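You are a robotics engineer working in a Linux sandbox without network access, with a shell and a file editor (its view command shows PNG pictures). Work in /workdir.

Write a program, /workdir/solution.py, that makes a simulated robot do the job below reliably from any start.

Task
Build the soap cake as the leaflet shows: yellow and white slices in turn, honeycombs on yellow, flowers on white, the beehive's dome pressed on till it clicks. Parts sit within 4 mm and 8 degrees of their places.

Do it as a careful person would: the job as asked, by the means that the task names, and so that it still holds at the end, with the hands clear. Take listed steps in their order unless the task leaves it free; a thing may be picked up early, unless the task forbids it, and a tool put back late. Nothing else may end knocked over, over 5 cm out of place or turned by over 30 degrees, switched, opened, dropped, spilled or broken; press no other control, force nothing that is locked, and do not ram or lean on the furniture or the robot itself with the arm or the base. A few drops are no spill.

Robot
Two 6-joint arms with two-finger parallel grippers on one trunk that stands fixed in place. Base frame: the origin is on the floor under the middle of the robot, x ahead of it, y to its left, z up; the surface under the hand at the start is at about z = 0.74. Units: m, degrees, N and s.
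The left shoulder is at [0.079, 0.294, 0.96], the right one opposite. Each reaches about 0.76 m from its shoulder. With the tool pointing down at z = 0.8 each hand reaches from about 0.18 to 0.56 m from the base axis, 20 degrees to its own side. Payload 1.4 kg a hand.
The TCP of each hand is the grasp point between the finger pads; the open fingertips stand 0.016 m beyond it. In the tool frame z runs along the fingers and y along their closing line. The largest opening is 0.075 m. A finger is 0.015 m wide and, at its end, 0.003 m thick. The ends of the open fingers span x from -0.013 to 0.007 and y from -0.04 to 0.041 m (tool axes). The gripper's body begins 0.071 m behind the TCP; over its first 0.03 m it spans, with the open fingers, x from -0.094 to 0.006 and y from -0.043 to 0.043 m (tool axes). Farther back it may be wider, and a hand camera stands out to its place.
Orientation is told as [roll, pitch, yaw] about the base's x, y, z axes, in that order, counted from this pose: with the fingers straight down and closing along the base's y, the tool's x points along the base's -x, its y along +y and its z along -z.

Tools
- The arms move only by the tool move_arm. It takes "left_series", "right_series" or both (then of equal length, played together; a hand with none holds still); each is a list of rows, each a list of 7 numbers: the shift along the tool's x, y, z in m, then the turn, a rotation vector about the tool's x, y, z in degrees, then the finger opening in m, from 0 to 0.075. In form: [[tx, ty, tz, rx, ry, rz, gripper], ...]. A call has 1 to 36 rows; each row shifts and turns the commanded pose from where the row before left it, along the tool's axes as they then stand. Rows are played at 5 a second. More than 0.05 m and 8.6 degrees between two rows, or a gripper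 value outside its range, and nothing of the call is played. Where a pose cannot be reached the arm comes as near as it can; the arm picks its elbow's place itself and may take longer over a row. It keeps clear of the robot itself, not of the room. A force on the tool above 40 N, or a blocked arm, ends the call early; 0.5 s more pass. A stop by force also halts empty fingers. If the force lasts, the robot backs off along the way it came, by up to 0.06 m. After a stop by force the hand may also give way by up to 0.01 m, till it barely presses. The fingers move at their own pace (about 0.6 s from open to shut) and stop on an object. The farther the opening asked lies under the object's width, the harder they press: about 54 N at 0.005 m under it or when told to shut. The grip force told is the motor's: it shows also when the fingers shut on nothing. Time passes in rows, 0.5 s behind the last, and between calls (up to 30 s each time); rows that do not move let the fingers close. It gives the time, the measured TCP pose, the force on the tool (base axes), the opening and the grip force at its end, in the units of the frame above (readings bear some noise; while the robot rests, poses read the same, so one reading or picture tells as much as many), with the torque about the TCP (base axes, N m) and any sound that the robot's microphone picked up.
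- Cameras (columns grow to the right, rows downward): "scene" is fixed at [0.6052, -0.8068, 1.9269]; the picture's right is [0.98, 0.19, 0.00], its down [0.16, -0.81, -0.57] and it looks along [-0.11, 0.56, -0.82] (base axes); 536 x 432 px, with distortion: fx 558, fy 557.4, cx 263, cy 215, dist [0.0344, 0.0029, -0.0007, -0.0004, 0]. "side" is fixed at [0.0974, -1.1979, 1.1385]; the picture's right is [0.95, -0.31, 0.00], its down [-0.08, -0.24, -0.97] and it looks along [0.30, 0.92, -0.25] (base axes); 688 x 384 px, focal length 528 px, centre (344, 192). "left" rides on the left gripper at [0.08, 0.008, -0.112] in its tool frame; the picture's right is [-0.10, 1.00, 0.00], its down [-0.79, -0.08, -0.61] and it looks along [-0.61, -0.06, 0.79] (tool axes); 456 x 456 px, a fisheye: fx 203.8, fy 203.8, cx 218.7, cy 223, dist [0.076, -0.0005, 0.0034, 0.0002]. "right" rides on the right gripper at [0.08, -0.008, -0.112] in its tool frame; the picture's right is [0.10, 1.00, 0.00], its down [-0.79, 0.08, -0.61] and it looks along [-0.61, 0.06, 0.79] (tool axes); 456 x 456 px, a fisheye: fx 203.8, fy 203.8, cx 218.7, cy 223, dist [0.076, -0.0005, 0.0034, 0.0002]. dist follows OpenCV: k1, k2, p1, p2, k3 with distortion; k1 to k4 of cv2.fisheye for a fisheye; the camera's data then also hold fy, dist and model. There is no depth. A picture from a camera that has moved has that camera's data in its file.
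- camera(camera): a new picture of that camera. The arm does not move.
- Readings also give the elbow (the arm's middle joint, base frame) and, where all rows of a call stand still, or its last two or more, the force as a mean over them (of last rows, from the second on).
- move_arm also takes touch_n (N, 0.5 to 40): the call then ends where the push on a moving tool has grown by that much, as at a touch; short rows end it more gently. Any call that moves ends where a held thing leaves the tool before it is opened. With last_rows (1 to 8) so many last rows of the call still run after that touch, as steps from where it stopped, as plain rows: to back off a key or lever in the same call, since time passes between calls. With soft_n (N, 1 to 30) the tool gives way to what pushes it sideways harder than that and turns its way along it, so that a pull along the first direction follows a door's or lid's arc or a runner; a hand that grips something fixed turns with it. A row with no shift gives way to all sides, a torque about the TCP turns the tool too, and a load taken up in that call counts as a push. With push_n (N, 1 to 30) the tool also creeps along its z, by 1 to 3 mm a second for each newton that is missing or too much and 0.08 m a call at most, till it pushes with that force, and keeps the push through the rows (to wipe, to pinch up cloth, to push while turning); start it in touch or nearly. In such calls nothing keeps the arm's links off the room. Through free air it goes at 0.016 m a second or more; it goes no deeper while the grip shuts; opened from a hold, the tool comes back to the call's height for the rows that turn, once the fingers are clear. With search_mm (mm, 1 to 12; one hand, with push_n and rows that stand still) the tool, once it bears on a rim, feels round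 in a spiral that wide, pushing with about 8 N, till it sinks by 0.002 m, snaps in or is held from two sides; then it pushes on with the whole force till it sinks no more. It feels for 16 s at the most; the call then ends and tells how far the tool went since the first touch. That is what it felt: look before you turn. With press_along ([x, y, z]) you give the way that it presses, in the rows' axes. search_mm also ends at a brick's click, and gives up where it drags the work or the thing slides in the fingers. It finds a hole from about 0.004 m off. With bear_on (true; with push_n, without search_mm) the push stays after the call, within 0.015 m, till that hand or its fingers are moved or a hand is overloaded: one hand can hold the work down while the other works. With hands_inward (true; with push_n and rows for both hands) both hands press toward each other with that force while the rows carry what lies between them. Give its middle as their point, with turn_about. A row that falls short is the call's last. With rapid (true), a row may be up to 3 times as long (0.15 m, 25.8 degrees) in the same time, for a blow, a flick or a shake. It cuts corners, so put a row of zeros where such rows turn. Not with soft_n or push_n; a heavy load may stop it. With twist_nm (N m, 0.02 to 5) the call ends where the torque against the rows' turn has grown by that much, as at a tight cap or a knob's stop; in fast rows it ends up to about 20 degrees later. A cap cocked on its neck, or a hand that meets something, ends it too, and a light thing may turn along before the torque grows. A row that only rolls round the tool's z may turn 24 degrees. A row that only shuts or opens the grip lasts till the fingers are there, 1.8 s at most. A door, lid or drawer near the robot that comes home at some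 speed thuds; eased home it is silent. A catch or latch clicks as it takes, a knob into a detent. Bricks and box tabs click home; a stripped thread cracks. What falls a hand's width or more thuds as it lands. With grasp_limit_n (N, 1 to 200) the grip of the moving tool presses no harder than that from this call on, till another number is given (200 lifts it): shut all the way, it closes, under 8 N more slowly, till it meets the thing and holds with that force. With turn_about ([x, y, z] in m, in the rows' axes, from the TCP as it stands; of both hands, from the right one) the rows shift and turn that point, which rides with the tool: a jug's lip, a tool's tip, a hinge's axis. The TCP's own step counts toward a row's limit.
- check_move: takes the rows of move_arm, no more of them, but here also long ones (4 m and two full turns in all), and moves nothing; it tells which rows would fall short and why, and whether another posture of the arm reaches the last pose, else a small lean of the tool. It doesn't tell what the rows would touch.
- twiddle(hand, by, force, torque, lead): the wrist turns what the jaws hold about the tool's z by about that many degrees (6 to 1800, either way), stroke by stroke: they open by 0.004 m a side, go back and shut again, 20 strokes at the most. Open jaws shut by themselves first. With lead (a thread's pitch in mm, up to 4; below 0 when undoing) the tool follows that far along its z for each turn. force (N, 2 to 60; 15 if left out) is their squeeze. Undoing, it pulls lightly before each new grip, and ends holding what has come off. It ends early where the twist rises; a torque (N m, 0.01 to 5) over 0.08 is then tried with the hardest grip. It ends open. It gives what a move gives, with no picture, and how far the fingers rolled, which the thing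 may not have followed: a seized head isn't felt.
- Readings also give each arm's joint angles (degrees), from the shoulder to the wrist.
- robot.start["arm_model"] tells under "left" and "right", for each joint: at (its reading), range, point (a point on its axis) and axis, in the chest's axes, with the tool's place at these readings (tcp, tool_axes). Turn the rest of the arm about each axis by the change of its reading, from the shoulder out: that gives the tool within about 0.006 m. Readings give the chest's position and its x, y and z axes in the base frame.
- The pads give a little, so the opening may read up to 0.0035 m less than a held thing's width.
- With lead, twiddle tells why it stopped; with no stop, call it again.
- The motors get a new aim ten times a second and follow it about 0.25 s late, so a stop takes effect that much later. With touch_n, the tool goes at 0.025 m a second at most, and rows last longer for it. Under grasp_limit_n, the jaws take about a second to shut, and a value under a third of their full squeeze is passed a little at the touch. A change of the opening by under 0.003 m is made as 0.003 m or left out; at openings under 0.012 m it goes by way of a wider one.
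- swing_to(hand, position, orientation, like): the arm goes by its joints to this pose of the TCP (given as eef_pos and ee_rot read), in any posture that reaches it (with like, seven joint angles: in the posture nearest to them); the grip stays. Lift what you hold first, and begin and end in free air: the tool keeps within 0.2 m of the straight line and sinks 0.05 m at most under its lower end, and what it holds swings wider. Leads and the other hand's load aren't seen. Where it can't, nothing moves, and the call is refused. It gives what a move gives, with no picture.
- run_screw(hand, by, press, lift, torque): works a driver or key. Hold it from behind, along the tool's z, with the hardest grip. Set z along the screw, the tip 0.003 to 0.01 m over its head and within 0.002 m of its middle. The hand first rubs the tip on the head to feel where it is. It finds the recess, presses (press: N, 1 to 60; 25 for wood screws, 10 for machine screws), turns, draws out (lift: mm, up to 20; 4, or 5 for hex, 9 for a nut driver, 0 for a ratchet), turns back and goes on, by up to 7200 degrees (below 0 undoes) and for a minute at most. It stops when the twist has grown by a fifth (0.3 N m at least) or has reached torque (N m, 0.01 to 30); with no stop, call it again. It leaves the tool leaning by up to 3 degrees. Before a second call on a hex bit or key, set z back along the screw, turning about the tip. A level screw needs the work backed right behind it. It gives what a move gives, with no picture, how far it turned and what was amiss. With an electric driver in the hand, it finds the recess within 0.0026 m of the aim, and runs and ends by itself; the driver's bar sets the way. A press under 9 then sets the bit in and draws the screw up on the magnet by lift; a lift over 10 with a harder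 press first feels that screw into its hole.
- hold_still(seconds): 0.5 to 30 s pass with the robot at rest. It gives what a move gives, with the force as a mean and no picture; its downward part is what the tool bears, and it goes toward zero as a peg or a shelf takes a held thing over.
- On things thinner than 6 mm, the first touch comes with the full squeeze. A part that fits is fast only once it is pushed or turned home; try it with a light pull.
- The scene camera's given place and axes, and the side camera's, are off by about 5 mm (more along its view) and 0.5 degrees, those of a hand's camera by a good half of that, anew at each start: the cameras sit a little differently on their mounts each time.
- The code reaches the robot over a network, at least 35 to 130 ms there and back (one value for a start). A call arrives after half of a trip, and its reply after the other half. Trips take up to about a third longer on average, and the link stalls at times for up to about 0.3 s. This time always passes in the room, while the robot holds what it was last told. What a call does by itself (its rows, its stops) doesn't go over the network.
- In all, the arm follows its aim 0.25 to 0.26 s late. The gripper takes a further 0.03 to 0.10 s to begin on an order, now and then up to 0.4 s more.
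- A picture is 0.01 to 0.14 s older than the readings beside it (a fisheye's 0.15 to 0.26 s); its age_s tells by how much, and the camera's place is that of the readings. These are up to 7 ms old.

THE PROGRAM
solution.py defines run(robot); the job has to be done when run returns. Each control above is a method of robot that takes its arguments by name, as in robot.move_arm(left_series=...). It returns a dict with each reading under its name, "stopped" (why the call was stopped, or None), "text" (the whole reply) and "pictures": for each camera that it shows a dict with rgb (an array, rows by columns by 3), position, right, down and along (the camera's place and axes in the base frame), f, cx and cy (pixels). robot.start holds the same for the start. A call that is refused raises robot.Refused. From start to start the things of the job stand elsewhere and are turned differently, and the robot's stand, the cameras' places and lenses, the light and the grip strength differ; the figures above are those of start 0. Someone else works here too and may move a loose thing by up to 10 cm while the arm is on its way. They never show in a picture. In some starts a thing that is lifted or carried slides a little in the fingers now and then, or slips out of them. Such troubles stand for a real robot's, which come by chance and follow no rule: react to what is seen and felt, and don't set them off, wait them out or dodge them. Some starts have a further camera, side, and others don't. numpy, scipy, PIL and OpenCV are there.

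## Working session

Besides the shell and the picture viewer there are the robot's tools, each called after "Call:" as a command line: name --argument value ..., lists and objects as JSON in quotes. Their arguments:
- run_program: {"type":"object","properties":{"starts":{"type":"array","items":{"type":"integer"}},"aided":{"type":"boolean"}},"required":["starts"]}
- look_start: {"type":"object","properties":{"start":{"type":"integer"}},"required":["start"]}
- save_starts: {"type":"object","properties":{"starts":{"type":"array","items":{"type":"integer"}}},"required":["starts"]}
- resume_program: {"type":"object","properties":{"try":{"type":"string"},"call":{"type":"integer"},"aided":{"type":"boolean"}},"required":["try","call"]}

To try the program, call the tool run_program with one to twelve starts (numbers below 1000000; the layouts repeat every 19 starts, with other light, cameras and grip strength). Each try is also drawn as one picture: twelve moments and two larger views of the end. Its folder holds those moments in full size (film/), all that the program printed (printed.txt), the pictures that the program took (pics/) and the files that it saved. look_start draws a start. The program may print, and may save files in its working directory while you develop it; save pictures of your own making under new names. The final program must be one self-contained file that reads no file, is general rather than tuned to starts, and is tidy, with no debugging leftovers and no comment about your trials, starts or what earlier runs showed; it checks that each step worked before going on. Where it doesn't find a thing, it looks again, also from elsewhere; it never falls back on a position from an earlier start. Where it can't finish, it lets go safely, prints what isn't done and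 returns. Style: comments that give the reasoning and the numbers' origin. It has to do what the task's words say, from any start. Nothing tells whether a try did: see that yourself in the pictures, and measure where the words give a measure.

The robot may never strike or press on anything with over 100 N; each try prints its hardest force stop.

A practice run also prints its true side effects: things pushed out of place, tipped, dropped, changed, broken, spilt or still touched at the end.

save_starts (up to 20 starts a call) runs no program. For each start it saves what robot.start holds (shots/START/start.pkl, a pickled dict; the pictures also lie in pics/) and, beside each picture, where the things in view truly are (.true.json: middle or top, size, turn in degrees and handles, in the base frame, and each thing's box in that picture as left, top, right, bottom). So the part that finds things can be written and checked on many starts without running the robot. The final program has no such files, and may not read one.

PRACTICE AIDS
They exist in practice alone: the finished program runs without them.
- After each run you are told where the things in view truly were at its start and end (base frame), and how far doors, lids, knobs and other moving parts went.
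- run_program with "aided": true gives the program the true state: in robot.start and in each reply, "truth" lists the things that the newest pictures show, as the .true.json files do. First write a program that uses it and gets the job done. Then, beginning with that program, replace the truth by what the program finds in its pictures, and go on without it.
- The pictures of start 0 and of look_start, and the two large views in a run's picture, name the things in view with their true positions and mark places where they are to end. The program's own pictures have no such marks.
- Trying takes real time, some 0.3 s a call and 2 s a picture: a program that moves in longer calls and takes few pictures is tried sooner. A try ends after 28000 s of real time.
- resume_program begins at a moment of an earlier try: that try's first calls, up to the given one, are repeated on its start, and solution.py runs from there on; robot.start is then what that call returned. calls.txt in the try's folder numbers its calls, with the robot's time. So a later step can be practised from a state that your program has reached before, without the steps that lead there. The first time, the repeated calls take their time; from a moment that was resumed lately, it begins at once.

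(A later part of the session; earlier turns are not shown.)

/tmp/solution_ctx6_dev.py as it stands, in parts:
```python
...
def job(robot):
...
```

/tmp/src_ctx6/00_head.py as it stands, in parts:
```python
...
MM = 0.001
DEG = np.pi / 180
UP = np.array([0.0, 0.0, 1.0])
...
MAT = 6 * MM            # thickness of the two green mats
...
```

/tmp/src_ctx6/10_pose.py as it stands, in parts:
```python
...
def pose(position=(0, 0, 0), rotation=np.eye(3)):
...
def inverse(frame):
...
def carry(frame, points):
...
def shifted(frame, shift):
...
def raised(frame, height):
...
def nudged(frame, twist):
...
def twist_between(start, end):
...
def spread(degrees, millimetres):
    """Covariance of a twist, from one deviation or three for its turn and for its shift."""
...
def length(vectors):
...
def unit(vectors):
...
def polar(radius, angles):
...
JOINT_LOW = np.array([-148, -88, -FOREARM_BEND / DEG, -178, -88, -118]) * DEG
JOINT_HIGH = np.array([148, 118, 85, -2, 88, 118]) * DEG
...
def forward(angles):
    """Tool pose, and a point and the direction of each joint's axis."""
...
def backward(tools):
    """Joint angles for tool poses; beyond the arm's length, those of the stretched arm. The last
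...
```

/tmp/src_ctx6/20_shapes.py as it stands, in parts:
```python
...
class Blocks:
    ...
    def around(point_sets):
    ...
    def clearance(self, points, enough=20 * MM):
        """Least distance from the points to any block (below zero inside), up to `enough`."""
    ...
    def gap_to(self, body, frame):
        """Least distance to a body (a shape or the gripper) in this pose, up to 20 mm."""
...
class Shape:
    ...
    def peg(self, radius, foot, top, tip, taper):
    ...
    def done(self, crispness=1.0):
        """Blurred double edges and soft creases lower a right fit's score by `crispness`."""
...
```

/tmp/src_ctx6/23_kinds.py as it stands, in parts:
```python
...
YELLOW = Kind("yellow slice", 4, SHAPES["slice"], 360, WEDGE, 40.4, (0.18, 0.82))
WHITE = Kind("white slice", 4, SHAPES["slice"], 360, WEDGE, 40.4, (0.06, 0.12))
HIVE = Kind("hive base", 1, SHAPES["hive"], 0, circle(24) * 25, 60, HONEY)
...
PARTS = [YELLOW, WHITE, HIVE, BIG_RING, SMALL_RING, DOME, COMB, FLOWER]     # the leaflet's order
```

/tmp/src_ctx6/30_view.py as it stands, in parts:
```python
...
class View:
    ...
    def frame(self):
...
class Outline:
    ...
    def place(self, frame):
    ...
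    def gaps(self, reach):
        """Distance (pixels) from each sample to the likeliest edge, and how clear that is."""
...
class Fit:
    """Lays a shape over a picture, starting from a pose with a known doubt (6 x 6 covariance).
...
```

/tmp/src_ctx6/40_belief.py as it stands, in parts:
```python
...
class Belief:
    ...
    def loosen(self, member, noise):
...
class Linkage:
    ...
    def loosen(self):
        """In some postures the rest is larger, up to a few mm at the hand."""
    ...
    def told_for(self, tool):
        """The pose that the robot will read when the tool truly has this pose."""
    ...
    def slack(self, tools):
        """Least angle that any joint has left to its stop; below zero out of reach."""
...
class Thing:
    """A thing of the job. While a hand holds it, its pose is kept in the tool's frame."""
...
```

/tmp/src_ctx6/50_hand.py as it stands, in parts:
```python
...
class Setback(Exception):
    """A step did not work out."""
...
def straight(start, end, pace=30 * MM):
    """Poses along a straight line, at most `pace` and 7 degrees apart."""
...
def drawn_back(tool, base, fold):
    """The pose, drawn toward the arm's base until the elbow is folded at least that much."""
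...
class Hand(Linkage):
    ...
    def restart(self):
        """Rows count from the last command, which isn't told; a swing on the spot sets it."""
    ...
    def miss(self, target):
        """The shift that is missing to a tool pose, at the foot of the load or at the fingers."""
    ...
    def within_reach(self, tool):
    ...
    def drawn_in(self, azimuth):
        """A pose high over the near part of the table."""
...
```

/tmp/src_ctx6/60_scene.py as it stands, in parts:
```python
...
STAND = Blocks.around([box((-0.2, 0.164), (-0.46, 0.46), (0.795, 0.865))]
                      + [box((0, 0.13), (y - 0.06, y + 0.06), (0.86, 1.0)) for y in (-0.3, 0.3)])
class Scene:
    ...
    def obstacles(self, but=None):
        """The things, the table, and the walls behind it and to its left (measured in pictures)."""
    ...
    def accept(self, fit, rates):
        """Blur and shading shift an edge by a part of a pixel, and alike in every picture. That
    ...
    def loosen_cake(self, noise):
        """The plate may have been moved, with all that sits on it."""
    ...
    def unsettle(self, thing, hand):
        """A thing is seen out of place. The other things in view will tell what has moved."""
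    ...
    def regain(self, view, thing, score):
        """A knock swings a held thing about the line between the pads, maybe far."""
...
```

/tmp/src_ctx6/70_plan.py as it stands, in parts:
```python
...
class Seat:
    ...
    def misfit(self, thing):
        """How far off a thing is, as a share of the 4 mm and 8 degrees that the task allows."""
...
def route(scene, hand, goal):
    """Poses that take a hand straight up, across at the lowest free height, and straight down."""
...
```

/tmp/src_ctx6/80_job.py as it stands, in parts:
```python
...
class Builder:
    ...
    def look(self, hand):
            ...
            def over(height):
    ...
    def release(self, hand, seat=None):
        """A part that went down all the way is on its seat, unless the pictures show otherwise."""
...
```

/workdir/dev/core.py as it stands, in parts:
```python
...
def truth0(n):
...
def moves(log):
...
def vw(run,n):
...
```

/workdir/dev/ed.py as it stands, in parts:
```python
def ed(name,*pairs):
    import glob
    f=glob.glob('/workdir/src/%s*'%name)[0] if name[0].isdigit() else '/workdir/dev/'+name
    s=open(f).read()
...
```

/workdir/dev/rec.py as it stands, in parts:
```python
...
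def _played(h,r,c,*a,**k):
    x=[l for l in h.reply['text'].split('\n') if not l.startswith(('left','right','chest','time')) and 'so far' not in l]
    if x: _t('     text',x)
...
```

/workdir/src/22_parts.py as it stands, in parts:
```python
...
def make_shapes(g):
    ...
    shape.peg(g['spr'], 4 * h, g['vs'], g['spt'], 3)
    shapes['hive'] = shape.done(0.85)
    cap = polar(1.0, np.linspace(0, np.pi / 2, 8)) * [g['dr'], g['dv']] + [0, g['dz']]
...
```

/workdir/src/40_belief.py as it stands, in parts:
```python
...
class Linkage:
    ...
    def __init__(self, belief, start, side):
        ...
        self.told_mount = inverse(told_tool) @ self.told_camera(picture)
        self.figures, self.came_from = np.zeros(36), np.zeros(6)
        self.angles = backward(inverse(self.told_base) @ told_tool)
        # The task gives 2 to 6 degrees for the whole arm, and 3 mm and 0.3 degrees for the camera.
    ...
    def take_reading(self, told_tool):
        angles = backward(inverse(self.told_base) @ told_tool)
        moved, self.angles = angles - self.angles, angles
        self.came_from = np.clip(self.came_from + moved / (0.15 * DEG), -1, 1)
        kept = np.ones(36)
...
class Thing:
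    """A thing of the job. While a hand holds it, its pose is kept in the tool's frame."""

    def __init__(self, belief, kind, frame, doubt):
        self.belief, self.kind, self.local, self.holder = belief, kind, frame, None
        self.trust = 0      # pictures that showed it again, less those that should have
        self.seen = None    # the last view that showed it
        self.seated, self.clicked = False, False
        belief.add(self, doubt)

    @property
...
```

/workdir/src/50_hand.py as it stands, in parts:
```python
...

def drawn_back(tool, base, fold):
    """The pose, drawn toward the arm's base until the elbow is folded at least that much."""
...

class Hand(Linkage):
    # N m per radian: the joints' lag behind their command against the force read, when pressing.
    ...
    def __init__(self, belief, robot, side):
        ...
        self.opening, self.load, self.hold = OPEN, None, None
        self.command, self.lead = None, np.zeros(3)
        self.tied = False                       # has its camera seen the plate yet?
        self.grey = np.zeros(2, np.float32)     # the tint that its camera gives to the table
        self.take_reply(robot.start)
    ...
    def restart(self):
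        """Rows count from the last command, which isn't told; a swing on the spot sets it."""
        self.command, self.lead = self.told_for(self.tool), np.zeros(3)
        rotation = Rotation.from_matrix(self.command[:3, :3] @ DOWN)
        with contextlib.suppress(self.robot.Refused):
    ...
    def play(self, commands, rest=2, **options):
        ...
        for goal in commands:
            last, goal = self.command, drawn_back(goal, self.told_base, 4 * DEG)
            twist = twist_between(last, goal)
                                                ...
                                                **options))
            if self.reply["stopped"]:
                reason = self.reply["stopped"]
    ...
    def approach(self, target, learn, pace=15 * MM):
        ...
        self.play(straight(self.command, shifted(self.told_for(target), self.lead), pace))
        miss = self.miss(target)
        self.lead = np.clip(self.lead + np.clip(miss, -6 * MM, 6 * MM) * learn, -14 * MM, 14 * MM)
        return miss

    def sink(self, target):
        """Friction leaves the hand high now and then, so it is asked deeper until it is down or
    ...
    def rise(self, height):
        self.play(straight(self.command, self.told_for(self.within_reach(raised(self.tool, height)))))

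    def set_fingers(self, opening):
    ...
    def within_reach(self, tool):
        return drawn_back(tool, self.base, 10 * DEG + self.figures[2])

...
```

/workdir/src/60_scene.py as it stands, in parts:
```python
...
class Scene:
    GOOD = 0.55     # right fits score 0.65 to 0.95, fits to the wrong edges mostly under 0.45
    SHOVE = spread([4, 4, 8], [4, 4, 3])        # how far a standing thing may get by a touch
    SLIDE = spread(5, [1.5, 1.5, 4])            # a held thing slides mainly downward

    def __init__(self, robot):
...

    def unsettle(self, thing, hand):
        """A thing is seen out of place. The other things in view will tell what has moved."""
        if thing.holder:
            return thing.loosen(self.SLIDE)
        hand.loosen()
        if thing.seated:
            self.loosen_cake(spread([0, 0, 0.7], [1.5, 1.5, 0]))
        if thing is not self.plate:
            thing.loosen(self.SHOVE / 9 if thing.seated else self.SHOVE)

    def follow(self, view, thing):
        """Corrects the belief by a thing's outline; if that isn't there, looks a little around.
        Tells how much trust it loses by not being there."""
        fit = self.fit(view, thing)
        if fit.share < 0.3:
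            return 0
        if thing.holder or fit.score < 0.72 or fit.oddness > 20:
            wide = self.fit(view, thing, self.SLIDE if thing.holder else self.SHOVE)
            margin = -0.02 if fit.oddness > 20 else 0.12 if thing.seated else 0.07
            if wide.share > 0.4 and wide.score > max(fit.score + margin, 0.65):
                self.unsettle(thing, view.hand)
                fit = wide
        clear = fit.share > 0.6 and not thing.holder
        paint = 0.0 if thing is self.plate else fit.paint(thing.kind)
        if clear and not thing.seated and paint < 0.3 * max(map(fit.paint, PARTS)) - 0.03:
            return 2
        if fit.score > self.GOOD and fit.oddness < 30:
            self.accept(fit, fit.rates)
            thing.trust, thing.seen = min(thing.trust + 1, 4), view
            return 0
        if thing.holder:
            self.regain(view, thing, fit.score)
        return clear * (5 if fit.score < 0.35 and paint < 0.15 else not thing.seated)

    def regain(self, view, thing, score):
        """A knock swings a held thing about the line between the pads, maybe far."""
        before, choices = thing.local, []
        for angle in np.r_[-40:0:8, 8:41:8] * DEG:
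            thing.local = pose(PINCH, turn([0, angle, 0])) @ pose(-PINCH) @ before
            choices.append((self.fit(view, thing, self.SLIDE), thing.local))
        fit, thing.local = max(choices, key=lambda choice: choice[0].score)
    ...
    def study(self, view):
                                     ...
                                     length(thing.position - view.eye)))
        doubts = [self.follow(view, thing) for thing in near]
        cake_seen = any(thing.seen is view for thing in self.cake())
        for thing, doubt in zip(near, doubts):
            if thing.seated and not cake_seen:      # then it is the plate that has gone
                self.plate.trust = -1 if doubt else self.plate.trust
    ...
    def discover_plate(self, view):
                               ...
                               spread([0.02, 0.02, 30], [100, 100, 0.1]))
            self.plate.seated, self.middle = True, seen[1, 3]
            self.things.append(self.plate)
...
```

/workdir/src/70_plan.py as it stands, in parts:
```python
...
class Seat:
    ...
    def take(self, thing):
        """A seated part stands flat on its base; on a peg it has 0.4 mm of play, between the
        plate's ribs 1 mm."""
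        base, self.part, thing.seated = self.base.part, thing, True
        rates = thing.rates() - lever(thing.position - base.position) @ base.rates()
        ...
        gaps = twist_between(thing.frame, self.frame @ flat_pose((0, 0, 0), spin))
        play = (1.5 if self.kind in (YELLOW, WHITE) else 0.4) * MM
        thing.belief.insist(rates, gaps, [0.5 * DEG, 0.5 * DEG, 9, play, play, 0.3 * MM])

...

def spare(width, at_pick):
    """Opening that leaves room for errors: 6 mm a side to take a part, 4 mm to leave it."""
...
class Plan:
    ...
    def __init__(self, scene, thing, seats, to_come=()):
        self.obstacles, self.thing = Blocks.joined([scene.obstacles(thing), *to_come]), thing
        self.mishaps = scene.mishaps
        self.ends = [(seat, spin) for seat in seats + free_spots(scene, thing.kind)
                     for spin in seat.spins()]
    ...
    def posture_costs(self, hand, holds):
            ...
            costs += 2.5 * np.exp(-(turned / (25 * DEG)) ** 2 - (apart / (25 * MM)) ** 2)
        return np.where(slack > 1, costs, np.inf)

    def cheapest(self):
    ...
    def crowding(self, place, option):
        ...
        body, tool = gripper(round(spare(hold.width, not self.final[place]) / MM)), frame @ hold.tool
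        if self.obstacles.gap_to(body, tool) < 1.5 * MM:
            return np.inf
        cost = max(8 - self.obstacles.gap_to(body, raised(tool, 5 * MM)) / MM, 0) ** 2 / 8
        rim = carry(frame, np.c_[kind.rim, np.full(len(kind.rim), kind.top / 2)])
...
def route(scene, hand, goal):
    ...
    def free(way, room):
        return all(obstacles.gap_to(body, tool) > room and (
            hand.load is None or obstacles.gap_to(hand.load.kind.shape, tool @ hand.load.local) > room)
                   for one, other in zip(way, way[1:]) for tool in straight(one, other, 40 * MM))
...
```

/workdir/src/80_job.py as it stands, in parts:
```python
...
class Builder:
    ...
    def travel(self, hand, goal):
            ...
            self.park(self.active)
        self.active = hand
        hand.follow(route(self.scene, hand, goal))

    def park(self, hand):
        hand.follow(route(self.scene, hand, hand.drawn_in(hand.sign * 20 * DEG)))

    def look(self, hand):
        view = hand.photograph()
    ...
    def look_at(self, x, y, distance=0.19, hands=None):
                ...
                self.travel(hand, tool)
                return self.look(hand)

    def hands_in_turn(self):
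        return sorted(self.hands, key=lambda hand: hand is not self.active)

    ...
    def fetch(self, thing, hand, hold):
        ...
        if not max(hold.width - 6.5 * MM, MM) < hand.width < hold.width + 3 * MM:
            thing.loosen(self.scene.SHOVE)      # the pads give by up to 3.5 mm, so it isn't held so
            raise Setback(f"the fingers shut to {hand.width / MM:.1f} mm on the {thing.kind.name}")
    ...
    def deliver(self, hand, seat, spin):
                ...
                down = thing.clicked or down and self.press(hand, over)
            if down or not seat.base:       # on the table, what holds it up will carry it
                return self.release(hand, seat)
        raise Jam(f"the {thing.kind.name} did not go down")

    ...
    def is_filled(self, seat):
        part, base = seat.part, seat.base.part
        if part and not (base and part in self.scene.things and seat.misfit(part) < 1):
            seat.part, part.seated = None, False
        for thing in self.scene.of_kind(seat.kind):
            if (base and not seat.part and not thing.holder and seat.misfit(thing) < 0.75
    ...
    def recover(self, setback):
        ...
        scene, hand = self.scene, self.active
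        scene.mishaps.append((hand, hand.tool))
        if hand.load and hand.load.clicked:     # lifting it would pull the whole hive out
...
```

```bash
cd /workdir; python - <<'E'
import sys;sys.path.insert(0,'dev')
from core import *
run='016_start37';log=cload(run)
L=[(n,c,q,twist_between(forward(c*DEG)[0],forward(q*DEG)[0])[3:]/MM) for n,s,c,q,kw,r in moves(log) if s=='right' and 240<n<600]
for k in range(0,len(L),12):
    P=L[k:k+12];print(P[0][0],P[-1][0],np.median([p[3] for p in P],0).round(1),'min elbow %.0f max j4 %.0f'%(min(p[1][2] for p in P),max(p[1][3] for p in P)),P[-1][1].round())
print(log[428][2]['stopped'],log[429][0],log[429][1],log[429][2]['right_eef_pos'],log[428][2]['right_eef_pos'],log[429][2]['right_joint angles'], log[429][2]['time_s']-log[428][2]['time_s'])
E
```

```text
241 595 [ 0.2 -1.9  0.9] min elbow -56 max j4 -18 [-19.   7.  10. -24.  -2.   1.]
stopped in row 6 (left hand): the held thing left the tool; the commanded pose is now the measured one swing_to {'hand': 'left', 'position': [0.7207997742397522, 0.4098002179239017, 0.8160999488593235], 'orientation': [-4.399888402953619, -50.699970681680334, 28.79997862366243], 'like': [-7.3, 69.5, 0.0, 45.6, 15.2, 102.1, 13.7]} [0.3356, -0.3939, 0.9688] [0.3356, -0.3939, 0.9688] [-19.7, 6.7, 0.0, 99.2, 66.5, 88.9, 1.3] 1.1000000000000227
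```

```bash
cd /workdir; cat > dev/h1.py <<'E'
from core import *
rng=np.random.default_rng(0)
def backed(o,frame):
    eye=carry(inverse(frame),o.view.eye);P=o.points
    beyond=P+unit(P-eye)*0.06
    # does the sight go on into the own body?
    out=np.zeros(len(P),bool)
    for d in (8,14,22,32):
        Q=P+unit(P-eye)*d*MM
        out|=(length(Q[:,:2])<25.5*MM)&(Q[:,2]>0)&(Q[:,2]<60*MM)
    return out
R=[]
for run in ['016_start32','016_start34','016_start29','016_start37','016_start24','015_start9','015_start4','015_start7']:
    V=cviews(run);k=0
    for n in sorted(V):
        H=[t for t in V[n]['things'] if t[0]=='hive base']
        if not H or n>520 or length(H[0][1][:3,3]-V[n]['cam'][:3,3])>.24: continue
        t=H[0];st='held' if t[3] else 'seat' if t[1][2,3]>.752 else 'loose'
        if st=='seat' and n%4: continue
        v=vw(run,n);sc=screens_of(v,t)
        f=Fit(v,HIVE.shape,t[1],spread(1,1),sc,0)
        if f.share<.4: continue
        o=f.outline;g,c=o.gaps(.8);s=c*np.exp(-g**2);b=backed(o,f.frame)&(o.points[:,2]<.0601)
        w=o.weights
        f2=Fit(v,HIVE.shape,shifted(t[1],[*polar(9*MM,rng.uniform(0,6.3)),0]),spread(1,.7),sc,0)
        o2=f2.outline;
        if o2 is None: continue
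        g2,c2=o2.gaps(.8);s2=c2*np.exp(-g2**2);b2=backed(o2,f2.frame)&(o2.points[:,2]<.0601)
        R.append((run,n,st,np.average(s,weights=w),np.average(s,weights=w*~b+1e-9),(w*b).sum()/w.sum(),np.average(s,weights=w*b+1e-9),np.average(s2,weights=o2.weights),np.average(s2,weights=o2.weights*~b2+1e-9)))
for st in('loose','held','seat'):
    A=np.array([r[3:] for r in R if r[2]==st]);print(st,len(A));print(np.percentile(A,[5,25,50,75,95],axis=0))
print([(r[0][4:],r[1],r[2],round(r[3],2),round(r[4],2)) for r in R if r[3]<.47 and r[2]!='seat'])
E
time python dev/h1.py
```

```text
loose 61
[[0.52 0.65 0.35 0.24 0.17 0.14]
 [0.62 0.71 0.37 0.43 0.2  0.18]
 [0.69 0.75 0.38 0.55 0.24 0.22]
 [0.7  0.79 0.43 0.63 0.31 0.31]
 [0.78 0.81 0.58 0.76 0.4  0.43]]
held 64
[[0.51 0.57 0.   0.34 0.19 0.14]
 [0.6  0.67 0.37 0.48 0.22 0.2 ]
 [0.7  0.74 0.38 0.58 0.25 0.24]
 [0.75 0.78 0.39 0.72 0.29 0.29]
 [0.81 0.83 0.42 0.82 0.39 0.45]]
seat 2
[[0.61 0.63 0.37 0.59 0.38 0.42]
 [0.62 0.63 0.37 0.6  0.39 0.42]
 [0.63 0.64 0.38 0.62 0.4  0.42]
 [0.65 0.65 0.39 0.64 0.41 0.43]
 [0.66 0.65 0.4  0.66 0.42 0.43]]
[('start24', 419, 'held', np.float64(0.46), np.float64(0.59))]
real	0m24.991s
user	0m24.187s
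sys	0m0.617s
```

```bash
cd /workdir; cat > /tmp/e1.py <<'E'
import sys;sys.path.insert(0,'/workdir/dev')
from ed import ed
ed('22',"shapes['hive'] = shape.done(0.85)","shapes['hive'] = shape.done(0.78)")
ed('40',"""        self.figures, self.came_from = np.zeros(36), np.zeros(6)
""","""        self.figures, self.came_from, self.told = np.zeros(36), np.zeros(6), told_tool
""",
"""        moved, self.angles = angles - self.angles, angles
""","""        moved, self.angles, self.told = angles - self.angles, angles, told_tool
""",
'''    """A thing of the job. While a hand holds it, its pose is kept in the tool's frame."""
''','''    """A thing of the job. While a hand holds it, its pose is kept in the tool's frame."""
    SHOVE = spread([4, 4, 8], [4, 4, 3])        # how far a standing thing may get by a touch
    SLIDE = spread(5, [1.5, 1.5, 4])            # a held thing slides mainly downward
''',
"""        self.seated, self.clicked = False, False
""","""        self.seated, self.clicked = False, False
        self.play = None    # how far it can still move on its seat
""")
ed('50',("def drawn_back(","class Hand("),'''def within_limits(tool, base, fold, wrist):
    """The pose, drawn toward the arm's base till the elbow is folded that much, and tilted away
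    from it till the fourth joint is that far from its stop, which a high hand comes up against."""
    inward = unit((base - tool)[:3, 3] * [1, 1, 0])
    for _ in range(300):
        angles = backward(inverse(base) @ tool)
        if angles[2] < JOINT_LOW[2] + max(fold, DEG):
            tool = shifted(tool, inward * MM)
        elif angles[3] > JOINT_HIGH[3] - wrist:
            tool = nudged(tool, np.r_[np.cross(UP, inward) * 0.3 * DEG, 0, 0, 0])
        else:
            break
    return tool


''',
"""        self.command, self.lead = None, np.zeros(3)
""","""        self.command, self.lead = None, np.zeros(3)
        self.goal = self.tool                   # where it was last sent
""",
'''        """Rows count from the last command, which isn't told; a swing on the spot sets it."""
        self.command, self.lead = self.told_for(self.tool), np.zeros(3)
''','''        """Rows count from the last command, which isn't told and drifts from the sum of the rows
        by some mm. A swing on the spot sets it."""
        self.command, self.lead = self.told, np.zeros(3)
''',
"drawn_back(goal, self.told_base, 4 * DEG)","within_limits(goal, self.told_base, 7 * DEG, DEG)",
("""            if self.reply["stopped"]:""","    def follow("),'''            troubles = [self.reply[key] for key in self.reply
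                        if key == "stopped" or "out of reach" in key]
            if any(troubles):
                self.restart()
                raise Setback(f"the {self.side} arm stopped: " + ", ".join(filter(None, troubles)))

''',
"""        miss = self.miss(target)
        self.lead = np.clip(""","""        miss = self.miss(target)
        if length(miss) > 35 * MM:      # more than twice what friction and weight make
            self.restart()
            raise Setback(f"the {self.side} hand is far from where it was sent")
        self.lead = np.clip(""",
"""        self.play(straight(self.command, self.told_for(self.within_reach(raised(self.tool, height)))))
""","""        goal = self.within_reach(raised(self.tool, height))
        self.play(straight(self.command, self.told_for(goal)))
""",
"return drawn_back(tool, self.base, 10 * DEG + self.figures[2])",
"return within_limits(tool, self.base, 16 * DEG + self.figures[2], 4 * DEG - self.figures[3])")
ed('60',"""    SHOVE = spread([4, 4, 8], [4, 4, 3])        # how far a standing thing may get by a touch
    SLIDE = spread(5, [1.5, 1.5, 4])            # a held thing slides mainly downward
""","",
("    def unsettle(","    def regain("),'''    def unsettle(self, thing, hand):
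        """A thing is seen out of place. The other things in view will tell what has moved."""
        if thing.holder:
            return thing.loosen(Thing.SLIDE)
        hand.loosen()
        if thing.seated:
            self.loosen_cake(spread([0, 0, 0.7], [1.5, 1.5, 0]))
        thing.loosen(thing.play if thing.seated else Thing.SHOVE)

    def follow(self, view, thing):
        """Corrects the belief by a thing's outline; if that isn't there, looks a little around.
        Tells how much trust it loses by not being there."""
        fit = self.fit(view, thing)
        if fit.share < 0.3:
            return 0
        # The hive's parts can't leave their pegs, and once stacked they hardly stand out.
        stacked = thing.seated and not thing.kind.period
        if not stacked and (thing.holder or fit.score < 0.72 or fit.oddness > 20):
            wide = self.fit(view, thing, Thing.SLIDE if thing.holder else Thing.SHOVE)
            margin = -0.02 if fit.oddness > 20 else 0.12 if thing.seated else 0.07
            if wide.share > 0.4 and wide.score > max(fit.score + margin, 0.65):
                self.unsettle(thing, view.hand)
                fit = wide
        clear = fit.share > 0.6 and not thing.holder
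        paint = 0.0 if thing is self.plate else fit.paint(thing.kind)
        if clear and not thing.seated and paint < 0.3 * max(map(fit.paint, PARTS)) - 0.03:
            return 2
        if fit.score > self.GOOD and fit.oddness < 30:
            self.accept(fit, fit.rates)
            thing.trust, thing.seen = min(thing.trust + 1, 4), view
            return 0
        if thing.holder:
            self.regain(view, thing, fit.score)
        gone = fit.score < 0.35 and paint < 0.15
        if thing.seated:        # from aside the cake's parts hide and shade each other
            return 2 * (clear and gone and not stacked and unit(view.eye - thing.position)[2] > 0.7)
        return clear * (5 if gone else 1)

''',
"choices.append((self.fit(view, thing, self.SLIDE), thing.local))","choices.append((self.fit(view, thing, Thing.SLIDE), thing.local))",
"            thing.loosen(self.SLIDE)\n            self.accept","            thing.loosen(Thing.SLIDE)\n            self.accept",
"""        doubts = [self.follow(view, thing) for thing in near]
""","""        doubts = [self.follow(view, thing) for thing in near]
        # What was missed may be found now that the other things have told where the camera is.
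        doubts = [doubt and self.follow(view, thing) for thing, doubt in zip(near, doubts)]
""",
"self.plate.seated, self.middle = True, seen[1, 3]","self.plate.seated, self.plate.play, self.middle = True, spread(0, 0), seen[1, 3]")
ed('70','''        plate's ribs 1 mm."""
''','''        plate's ribs 1 mm. Later a touch can still shove a bare slice, or turn a part on its peg."""
''',
"""        play = (1.5 if self.kind in (YELLOW, WHITE) else 0.4) * MM
""","""        on_peg = self.kind not in (YELLOW, WHITE)
        play = (0.4 if on_peg else 1.5) * MM
        thing.play, base.play = spread([0, 0, 4], 0) if on_peg else Thing.SHOVE / 9, spread(0, 0)
""",
"""        self.mishaps = scene.mishaps
""","""        self.mishaps, self.gate = scene.mishaps, seats[0].gates[0, 0] if seats else 0.0
""",
"""        return np.where(slack > 1, costs, np.inf)
""","""        slack[self.final] = np.minimum(
            slack[self.final], hand.slack(pose(UP * (self.gate + 9 * MM)) @ tools[self.final]) / DEG)
        return np.where(slack > 1, costs, np.inf)
""",
"""        if self.obstacles.gap_to(body, tool) < 1.5 * MM:
            return np.inf
""","""        if self.obstacles.gap_to(body, tool) < 1.5 * MM or not all(
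                clears_stand(hand, body, raised(tool, height)) for height in np.arange(0, 0.13, 0.03)):
            return np.inf
""",
"def spare(",'''def clears_stand(hand, body, tool):
    """The robot keeps clear of itself by its readings, so these must be clear, too."""
    return (STAND.clearance(tool[None, :3, 3], 0.3) > 0.29
            or min(STAND.gap_to(body, tool), STAND.gap_to(body, hand.told_for(tool))) > 4 * MM)


def spare(''',
"""        return all(obstacles.gap_to(body, tool) > room and (
""","""        return all(obstacles.gap_to(body, tool) > room and clears_stand(hand, body, tool) and (
""")
ed('80',"""        self.active = hand
        hand.follow(route""","""        self.active, hand.goal = hand, goal
        hand.follow(route""",
"""        hand.follow(route(self.scene, hand, hand.drawn_in(hand.sign * 20 * DEG)))
""","""        hand.follow(route(self.scene, hand, hand.drawn_in(hand.sign * 20 * DEG)))
        hand.restart()
""",
"thing.loosen(self.scene.SHOVE)      #","thing.loosen(Thing.SHOVE)       #",
"""            if down or not seat.base:       # on the table, what holds it up will carry it
                return self.release(hand, seat)
""","""            if down or not seat.base and hand.miss(over(0))[2] > -MAT - 4 * MM:
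                return self.release(hand, seat)     # a mat that wasn't noticed will do, too
            if not seat.base:
                break
""",
"""        self.look(hand)

    def set_down""","""        self.look(hand)
        hand.restart()

    def set_down""",
"""        if part and not (base and part in self.scene.things and seat.misfit(part) < 1):
""","""        if part and not (base and part in self.scene.things
                         and (seat.misfit(part) < 1 or not part.play.any() or not part.kind.period)):
""",
"scene.mishaps.append((hand, hand.tool))","scene.mishaps.append((hand, hand.goal))")
ed('rec.py',"if not l.startswith(('left','right','chest','time')) and 'so far' not in l]","if 'out of reach' in l or not l.startswith(('left','right','chest','time')) and 'so far' not in l]")
E
python /tmp/e1.py && ./mk.sh x_none.py; cat dev/p3.py | head -30; cat dev/p4.py | head -30
```

```text
2058 solution.py
from p1 import *
for n in map(int,sys.argv[1:]):
    b,add=make(n);out=[]
    for t in truth0(n):
        if t['name'] in KN and KN[t['name']] is not PLATE: add(KN[t['name']],tframe(t))
        elif t['name']!='cake plate': out.append(t['name'])
    for k in (YELLOW,WHITE,COMB,FLOWER):
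        for s in [s for s in b.seats if s.kind is k]:
            L=[t for t in b.scene.of_kind(k) if not t.seated];free=[q for q in b.seats if q.kind is k and not q.part]
            if not L: continue
            p=min((Plan(b.scene,t,free) for t in L),key=lambda p:p.cost)
            if p.cost==np.inf: out.append('INF %s %s'%(k.name,[t.position[:2].round(2) for t in L]));break
            T=p.thing.frame@p.hold.tool;tilt=(np.pi-lean_of(T))/DEG
            out.append('%.0f'%p.cost+('(%.2f,%.2f t%.0f s%.0f)'%(*p.thing.position[:2],tilt,p.hand.slack(T)/DEG) if tilt>47 else ''))
            s=p.seat if p.seat.base else free[0];p.thing.local=s.frame;p.thing.seated=True;s.part=p.thing
        if k is WHITE:
            for s in b.seats[8:12]: s.part=add(s.kind,s.frame)
    print(n,' '.join(out),flush=True)
from core import *
# plan for the hidden flower of start 0 and the far comb of start 9
for run,kind,xy in (('015_start0',FLOWER,(.2,.02)),('015_start9',COMB,(.758,-.317))):
    n=max(cviews(run));b=restore(run,n);t=min(b.scene.of_kind(kind),key=lambda t:length(t.position[:2]-xy));t0=time.time()
    p=Plan(b.scene,t,[s for s in b.empty_seats() if s.kind is kind]);print(t.position,p.cost,time.time()-t0)
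    if p.cost<99: T=t.frame@p.hold.tool;print(p.hand.side,(T@p.hand.mount)[:3,3],np.arctan2(-T[0,1],T[1,1])/DEG,180-lean_of(T)/DEG,p.hold.cost)
```

```bash
cd /workdir/dev; cat p1.py | head -20; (time python p3.py 0 1 2 3 4 5 6 7 8 9) > /tmp/p3a.txt 2>&1 & (python p3.py 10 11 12 13 14 15 16 17 18 > /tmp/p3b.txt 2>&1); wait; cat /tmp/p3a.txt /tmp/p3b.txt; python p4.py
```

```text
from core import *
# plan every seat for every layout's plate, from a comfortable place
def make(n,plate=None):
    b=Builder(Dummy(start0(n)));T=[t for t in truth0(n) if t['name']=='cake plate'][0]
    P=flat_pose([*T['centre'][:2],TABLE],wrapped(T['yaw']*DEG,45*DEG)) if plate is None else plate
    def add(k,F): t=Thing(b.belief,k,F,spread(1,1));t.trust=2;b.scene.things.append(t);return t
    b.plate.part=add(PLATE,P);add(LEAFLET,flat_pose(P[:3,3]+[.21,0,0]));b.scene.first_plate=P[1,3];return b,add
def desc(p):
    if p.cost==np.inf: return 'INF'
    T=p.seat.frame@p.spin@p.hold.tool
    return '%.0f%s'%(p.cost,p.hand.side[0])
if __name__=='__main__':
  for n in map(int,sys.argv[1:]):
    b,add=make(n);out=[];t0=time.time()
    for k in PARTS:
        for s in [s for s in b.seats if s.kind is k]:
            t=add(k,flat_pose([.3,b.plate.part.position[1]+(.17 if k in (YELLOW,WHITE,HIVE) else -.2),TABLE],1.));out.append(desc(Plan(b.scene,t,[s])));t.local=s.frame;s.part=t
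    print(n,b.plate.part.position[:2],'%.0f'%(yaw_of(b.plate.part.frame)/DEG),' '.join(out),'%.0fs'%(time.time()-t0),flush=True)
0 4 4 8 17(0.75,0.43 t60 s22) 6 6 6 16 4 5 8 9 5 6 9
Traceback (most recent call last):
  File "/workdir/dev/p3.py", line 11, in <module>
    p=min((Plan(b.scene,t,free) for t in L),key=lambda p:p.cost)
  File "/workdir/dev/p3.py", line 11, in <genexpr>
    p=min((Plan(b.scene,t,free) for t in L),key=lambda p:p.cost)
           ~~~~^^^^^^^^^^^^^^^^
  File "/workdir/src/70_plan.py", line 76, in __init__
    self.frames = np.array([thing.frame] + [seat.frame @ spin for seat, spin in self.ends])
                                            ^^^^^^^^^^
  File "/workdir/src/70_plan.py", line 15, in frame
    return self.local if self.base is None else self.base.part.frame @ self.local
                                                ^^^^^^^^^^^^^^^^^^^^
AttributeError: 'NoneType' object has no attribute 'frame'

real	0m15.062s
user	0m14.312s
sys	0m0.525s
10 5 6 10 14(0.72,0.30 t48 s24) 6 7 8 13 4 4 9 9 5 5 5
11 4 4 5 8 6 6 7 17(0.71,0.45 t48 s27) 4 4 5 12 5 9 9
12 4 4 5 16(0.69,0.52 t48 s27) 6 6 6 10 5 5 8 8 5 6 7
13 5 5 11 14(0.71,0.31 t52 s22) 6 7 7 10 4 9 13(0.70,-0.44 t52 s28) 13(0.66,-0.14 t48 s17) 5 5 5
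14 4 5 8 9 6 6 7 18(0.76,0.34 t60 s24) 4 5 13(0.71,-0.39 t52 s28) 20(0.66,-0.13 t54 s57) 4 4 7
15 4 5 8 9 6 6 8 10 4 4 6 11 4 5 8
16 4 5 5 10 6 7 7 10 4 4 6 9 5 5 5
17 4 6 6 9 7 9 9 12 4 4 5 5 4 5 15(0.74,-0.35 t52 s22)
18 4 4 5 14 6 6 6 16(0.73,0.41 t52 s24) 5 5 5 12 5 6 19(0.76,-0.30 t52 s9)
[0.2  0.02 0.74] 6.589851754468368 0.4911947250366211
left [0.16 0.05 0.89] -22.551829357956805 17.30805412841852 0.0
[ 0.77 -0.3   0.74] 32.1208397112786 0.10345983505249023
right [ 0.62 -0.31  0.76] 1.765370424827822 54.5456435549375 7.0
```

```bash
cd /workdir/dev; python - <<'E'
from core import *
import collections
for n in range(10): print(n,dict(collections.Counter(t['name'].split()[-1][:4]+t['name'][0] for t in truth0(n))))
E
grep -n "clears_stand\|within_limits\|drawn_back" ../src/*.py | cut -c1-120; ls shots ../shots 2>/dev/null | tr '\n' ' '
```

```text
0 {'platc': 1, 'hones': 4, 'slicg': 4, 'flows': 3, 'slict': 4}
1 {'platc': 1, 'hones': 4, 'slicg': 4, 'flows': 3, 'slict': 4}
2 {'platc': 1, 'hones': 4, 'slicg': 4, 'flows': 3, 'slict': 4}
3 {'platc': 1, 'hones': 4, 'slicg': 4, 'flows': 3, 'slict': 4}
4 {'platc': 1, 'hones': 4, 'slicg': 4, 'flows': 3, 'slict': 4}
5 {'platc': 1, 'hones': 4, 'slicg': 4, 'flows': 3, 'slict': 4}
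6 {'platc': 1, 'hones': 4, 'slicg': 4, 'flows': 3, 'slict': 4}
7 {'platc': 1, 'hones': 4, 'slicg': 4, 'flows': 3, 'slict': 4}
8 {'platc': 1, 'hones': 4, 'slicg': 4, 'flows': 3, 'slict': 4}
9 {'platc': 1, 'hones': 4, 'slicg': 4, 'flows': 3, 'slict': 4}
../src/50_hand.py:27:def within_limits(tool, base, fold, wrist):
../src/50_hand.py:85:            last, goal = self.command, within_limits(goal, self.told_base, 7 * DEG, DEG)
../src/50_hand.py:168:        return within_limits(tool, self.base, 16 * DEG + self.figures[2], 4 * DEG - self.figures[3
../src/70_plan.py:54:def clears_stand(hand, body, tool):
../src/70_plan.py:132:                clears_stand(hand, body, raised(tool, height)) for height in np.arange(0, 0.13, 0.
../src/70_plan.py:148:        return all(obstacles.gap_to(body, tool) > room and clears_stand(hand, body, tool) and (
../shots: 0 1 10 11 12 13 14 15 16 17 18 2 3 4 5 6 7 8 9 
```

```bash
cd /workdir/dev; sed -i 's/free=\[q for q in b.seats if q.kind is k and not q.part\]/free=[q for q in b.seats if q.kind is k and not q.part and q.base.part]/; s/if not L: continue/if not L or not free: continue/' p3.py; (python p3.py 1 2 3 4 5 > /tmp/p3a.txt 2>&1 &  python p3.py 6 7 8 9 > /tmp/p3b.txt 2>&1; wait); cat /tmp/p3a.txt /tmp/p3b.txt; mkdir -p /tmp/olddev; cp p1.py p3.py /tmp/olddev; sed "s#/workdir/src/#/tmp/src_ctx6/#" core.py > /tmp/olddev/core.py; cd /tmp/olddev; echo OLD; python p3.py 1
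```

```text
1 4 15(0.71,0.56 t60 s19) INF yellow slice [array([0.35, 0.64]), array([0.5 , 0.66])] 4 6 6 INF white slice [array([0.64, 0.65])] 4 5 4 5 9
2 5 6 6 12 6 7 7 13 4 4 6 13 5 5 6
3 4 4 5 8 6 6 7 11 4 5 10 13(0.72,-0.25 t52 s23) 5 6 7
4 4 5 7 14 6 7 8 18(0.76,0.24 t60 s11) 4 4 7 14 5 5 14(0.71,-0.34 t48 s33)
5 4 4 5 13 6 6 7 17(0.71,0.40 t48 s30) 4 5 8 12(0.70,-0.23 t48 s33) 5 6 8
6 4 5 8 10 6 6 11 17(0.64,0.01 t48 s27) 4 4 5 14(0.73,-0.42 t52 s24) 4 5 9
7 5 5 8 8 6 7 12 15 4 4 5 6 5 5 12
8 6 8 8 10 6 9 10 10 4 4 6 9 4 5 5
9 4 4 6 16(0.74,0.29 t52 s17) 6 6 8 15(0.72,0.38 t48 s25) 4 5 8 24(0.76,-0.32 t52 s7) 5 5 6
OLD
1 4 15(0.71,0.56 t60 s19) INF yellow slice [array([0.35, 0.64]), array([0.5 , 0.66])] 4 6 6 INF white slice [array([0.64, 0.65])] 4 5 4 5 9
```

```bash
cd /workdir/dev; sed -i 's/b.scene.first_plate=P\[1,3\]/b.scene.middle=P[1,3]/' p1.py; (python p3.py 1 > /tmp/p3a.txt 2>&1; python p1.py 0 1 2 3 >> /tmp/p3a.txt 2>&1) & python p1.py 5 10 18 > /tmp/p3b.txt 2>&1; wait; cat /tmp/p3a.txt /tmp/p3b.txt; cd ..; ./mk.sh x_none.py
```

```text
1 4 4 8 15(0.71,0.56 t60 s19) 6 6 6 16(0.64,0.65 t52 s27) 4 4 5 8 4 6 9
0 [0.49 0.06] 0 8l 4l 6l 7l 6l 6l 6l 8l 4l 5l 5l 5l 6l 5l 5l 5r 5l 5l 5l 6l 3s
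1 [0.49 0.26] 0 4l 4l 4l 6l 6l 6l 6l 6l 4l 4l 4l 4l 5l 4l 4l 4l 4l 5l 4l 4l 4s
2 [ 0.49 -0.04] 0 6r 5l 4r 4r 8r 6r 6r 6r 5r 5r 5r 5r 6r 6r 4r 4r 6r 5r 5r 5r 4s
3 [0.49 0.06] 0 8l 4l 6l 7l 6l 6l 6l 8l 4l 5l 5l 5l 6l 4l 4l 5r 5l 5l 5l 6l 4s
5 [0.49 0.06] 0 8l 4l 6l 7l 6l 6l 6l 8l 4l 5l 5l 5l 6l 5l 5l 5r 5l 5l 5l 6l 4s
10 [ 0.49 -0.04] 0 6r 5l 4r 4r 8r 6r 6r 6r 5r 5r 5r 5r 6r 6r 4r 4r 6r 5r 5r 5r 4s
18 [0.49 0.05] 2 8l 4l 6l 7l 6l 6l 6l 8l 4l 5l 5l 5l 6l 5l 5l 5r 5l 5l 5l 6l 3s
2058 solution.py
```

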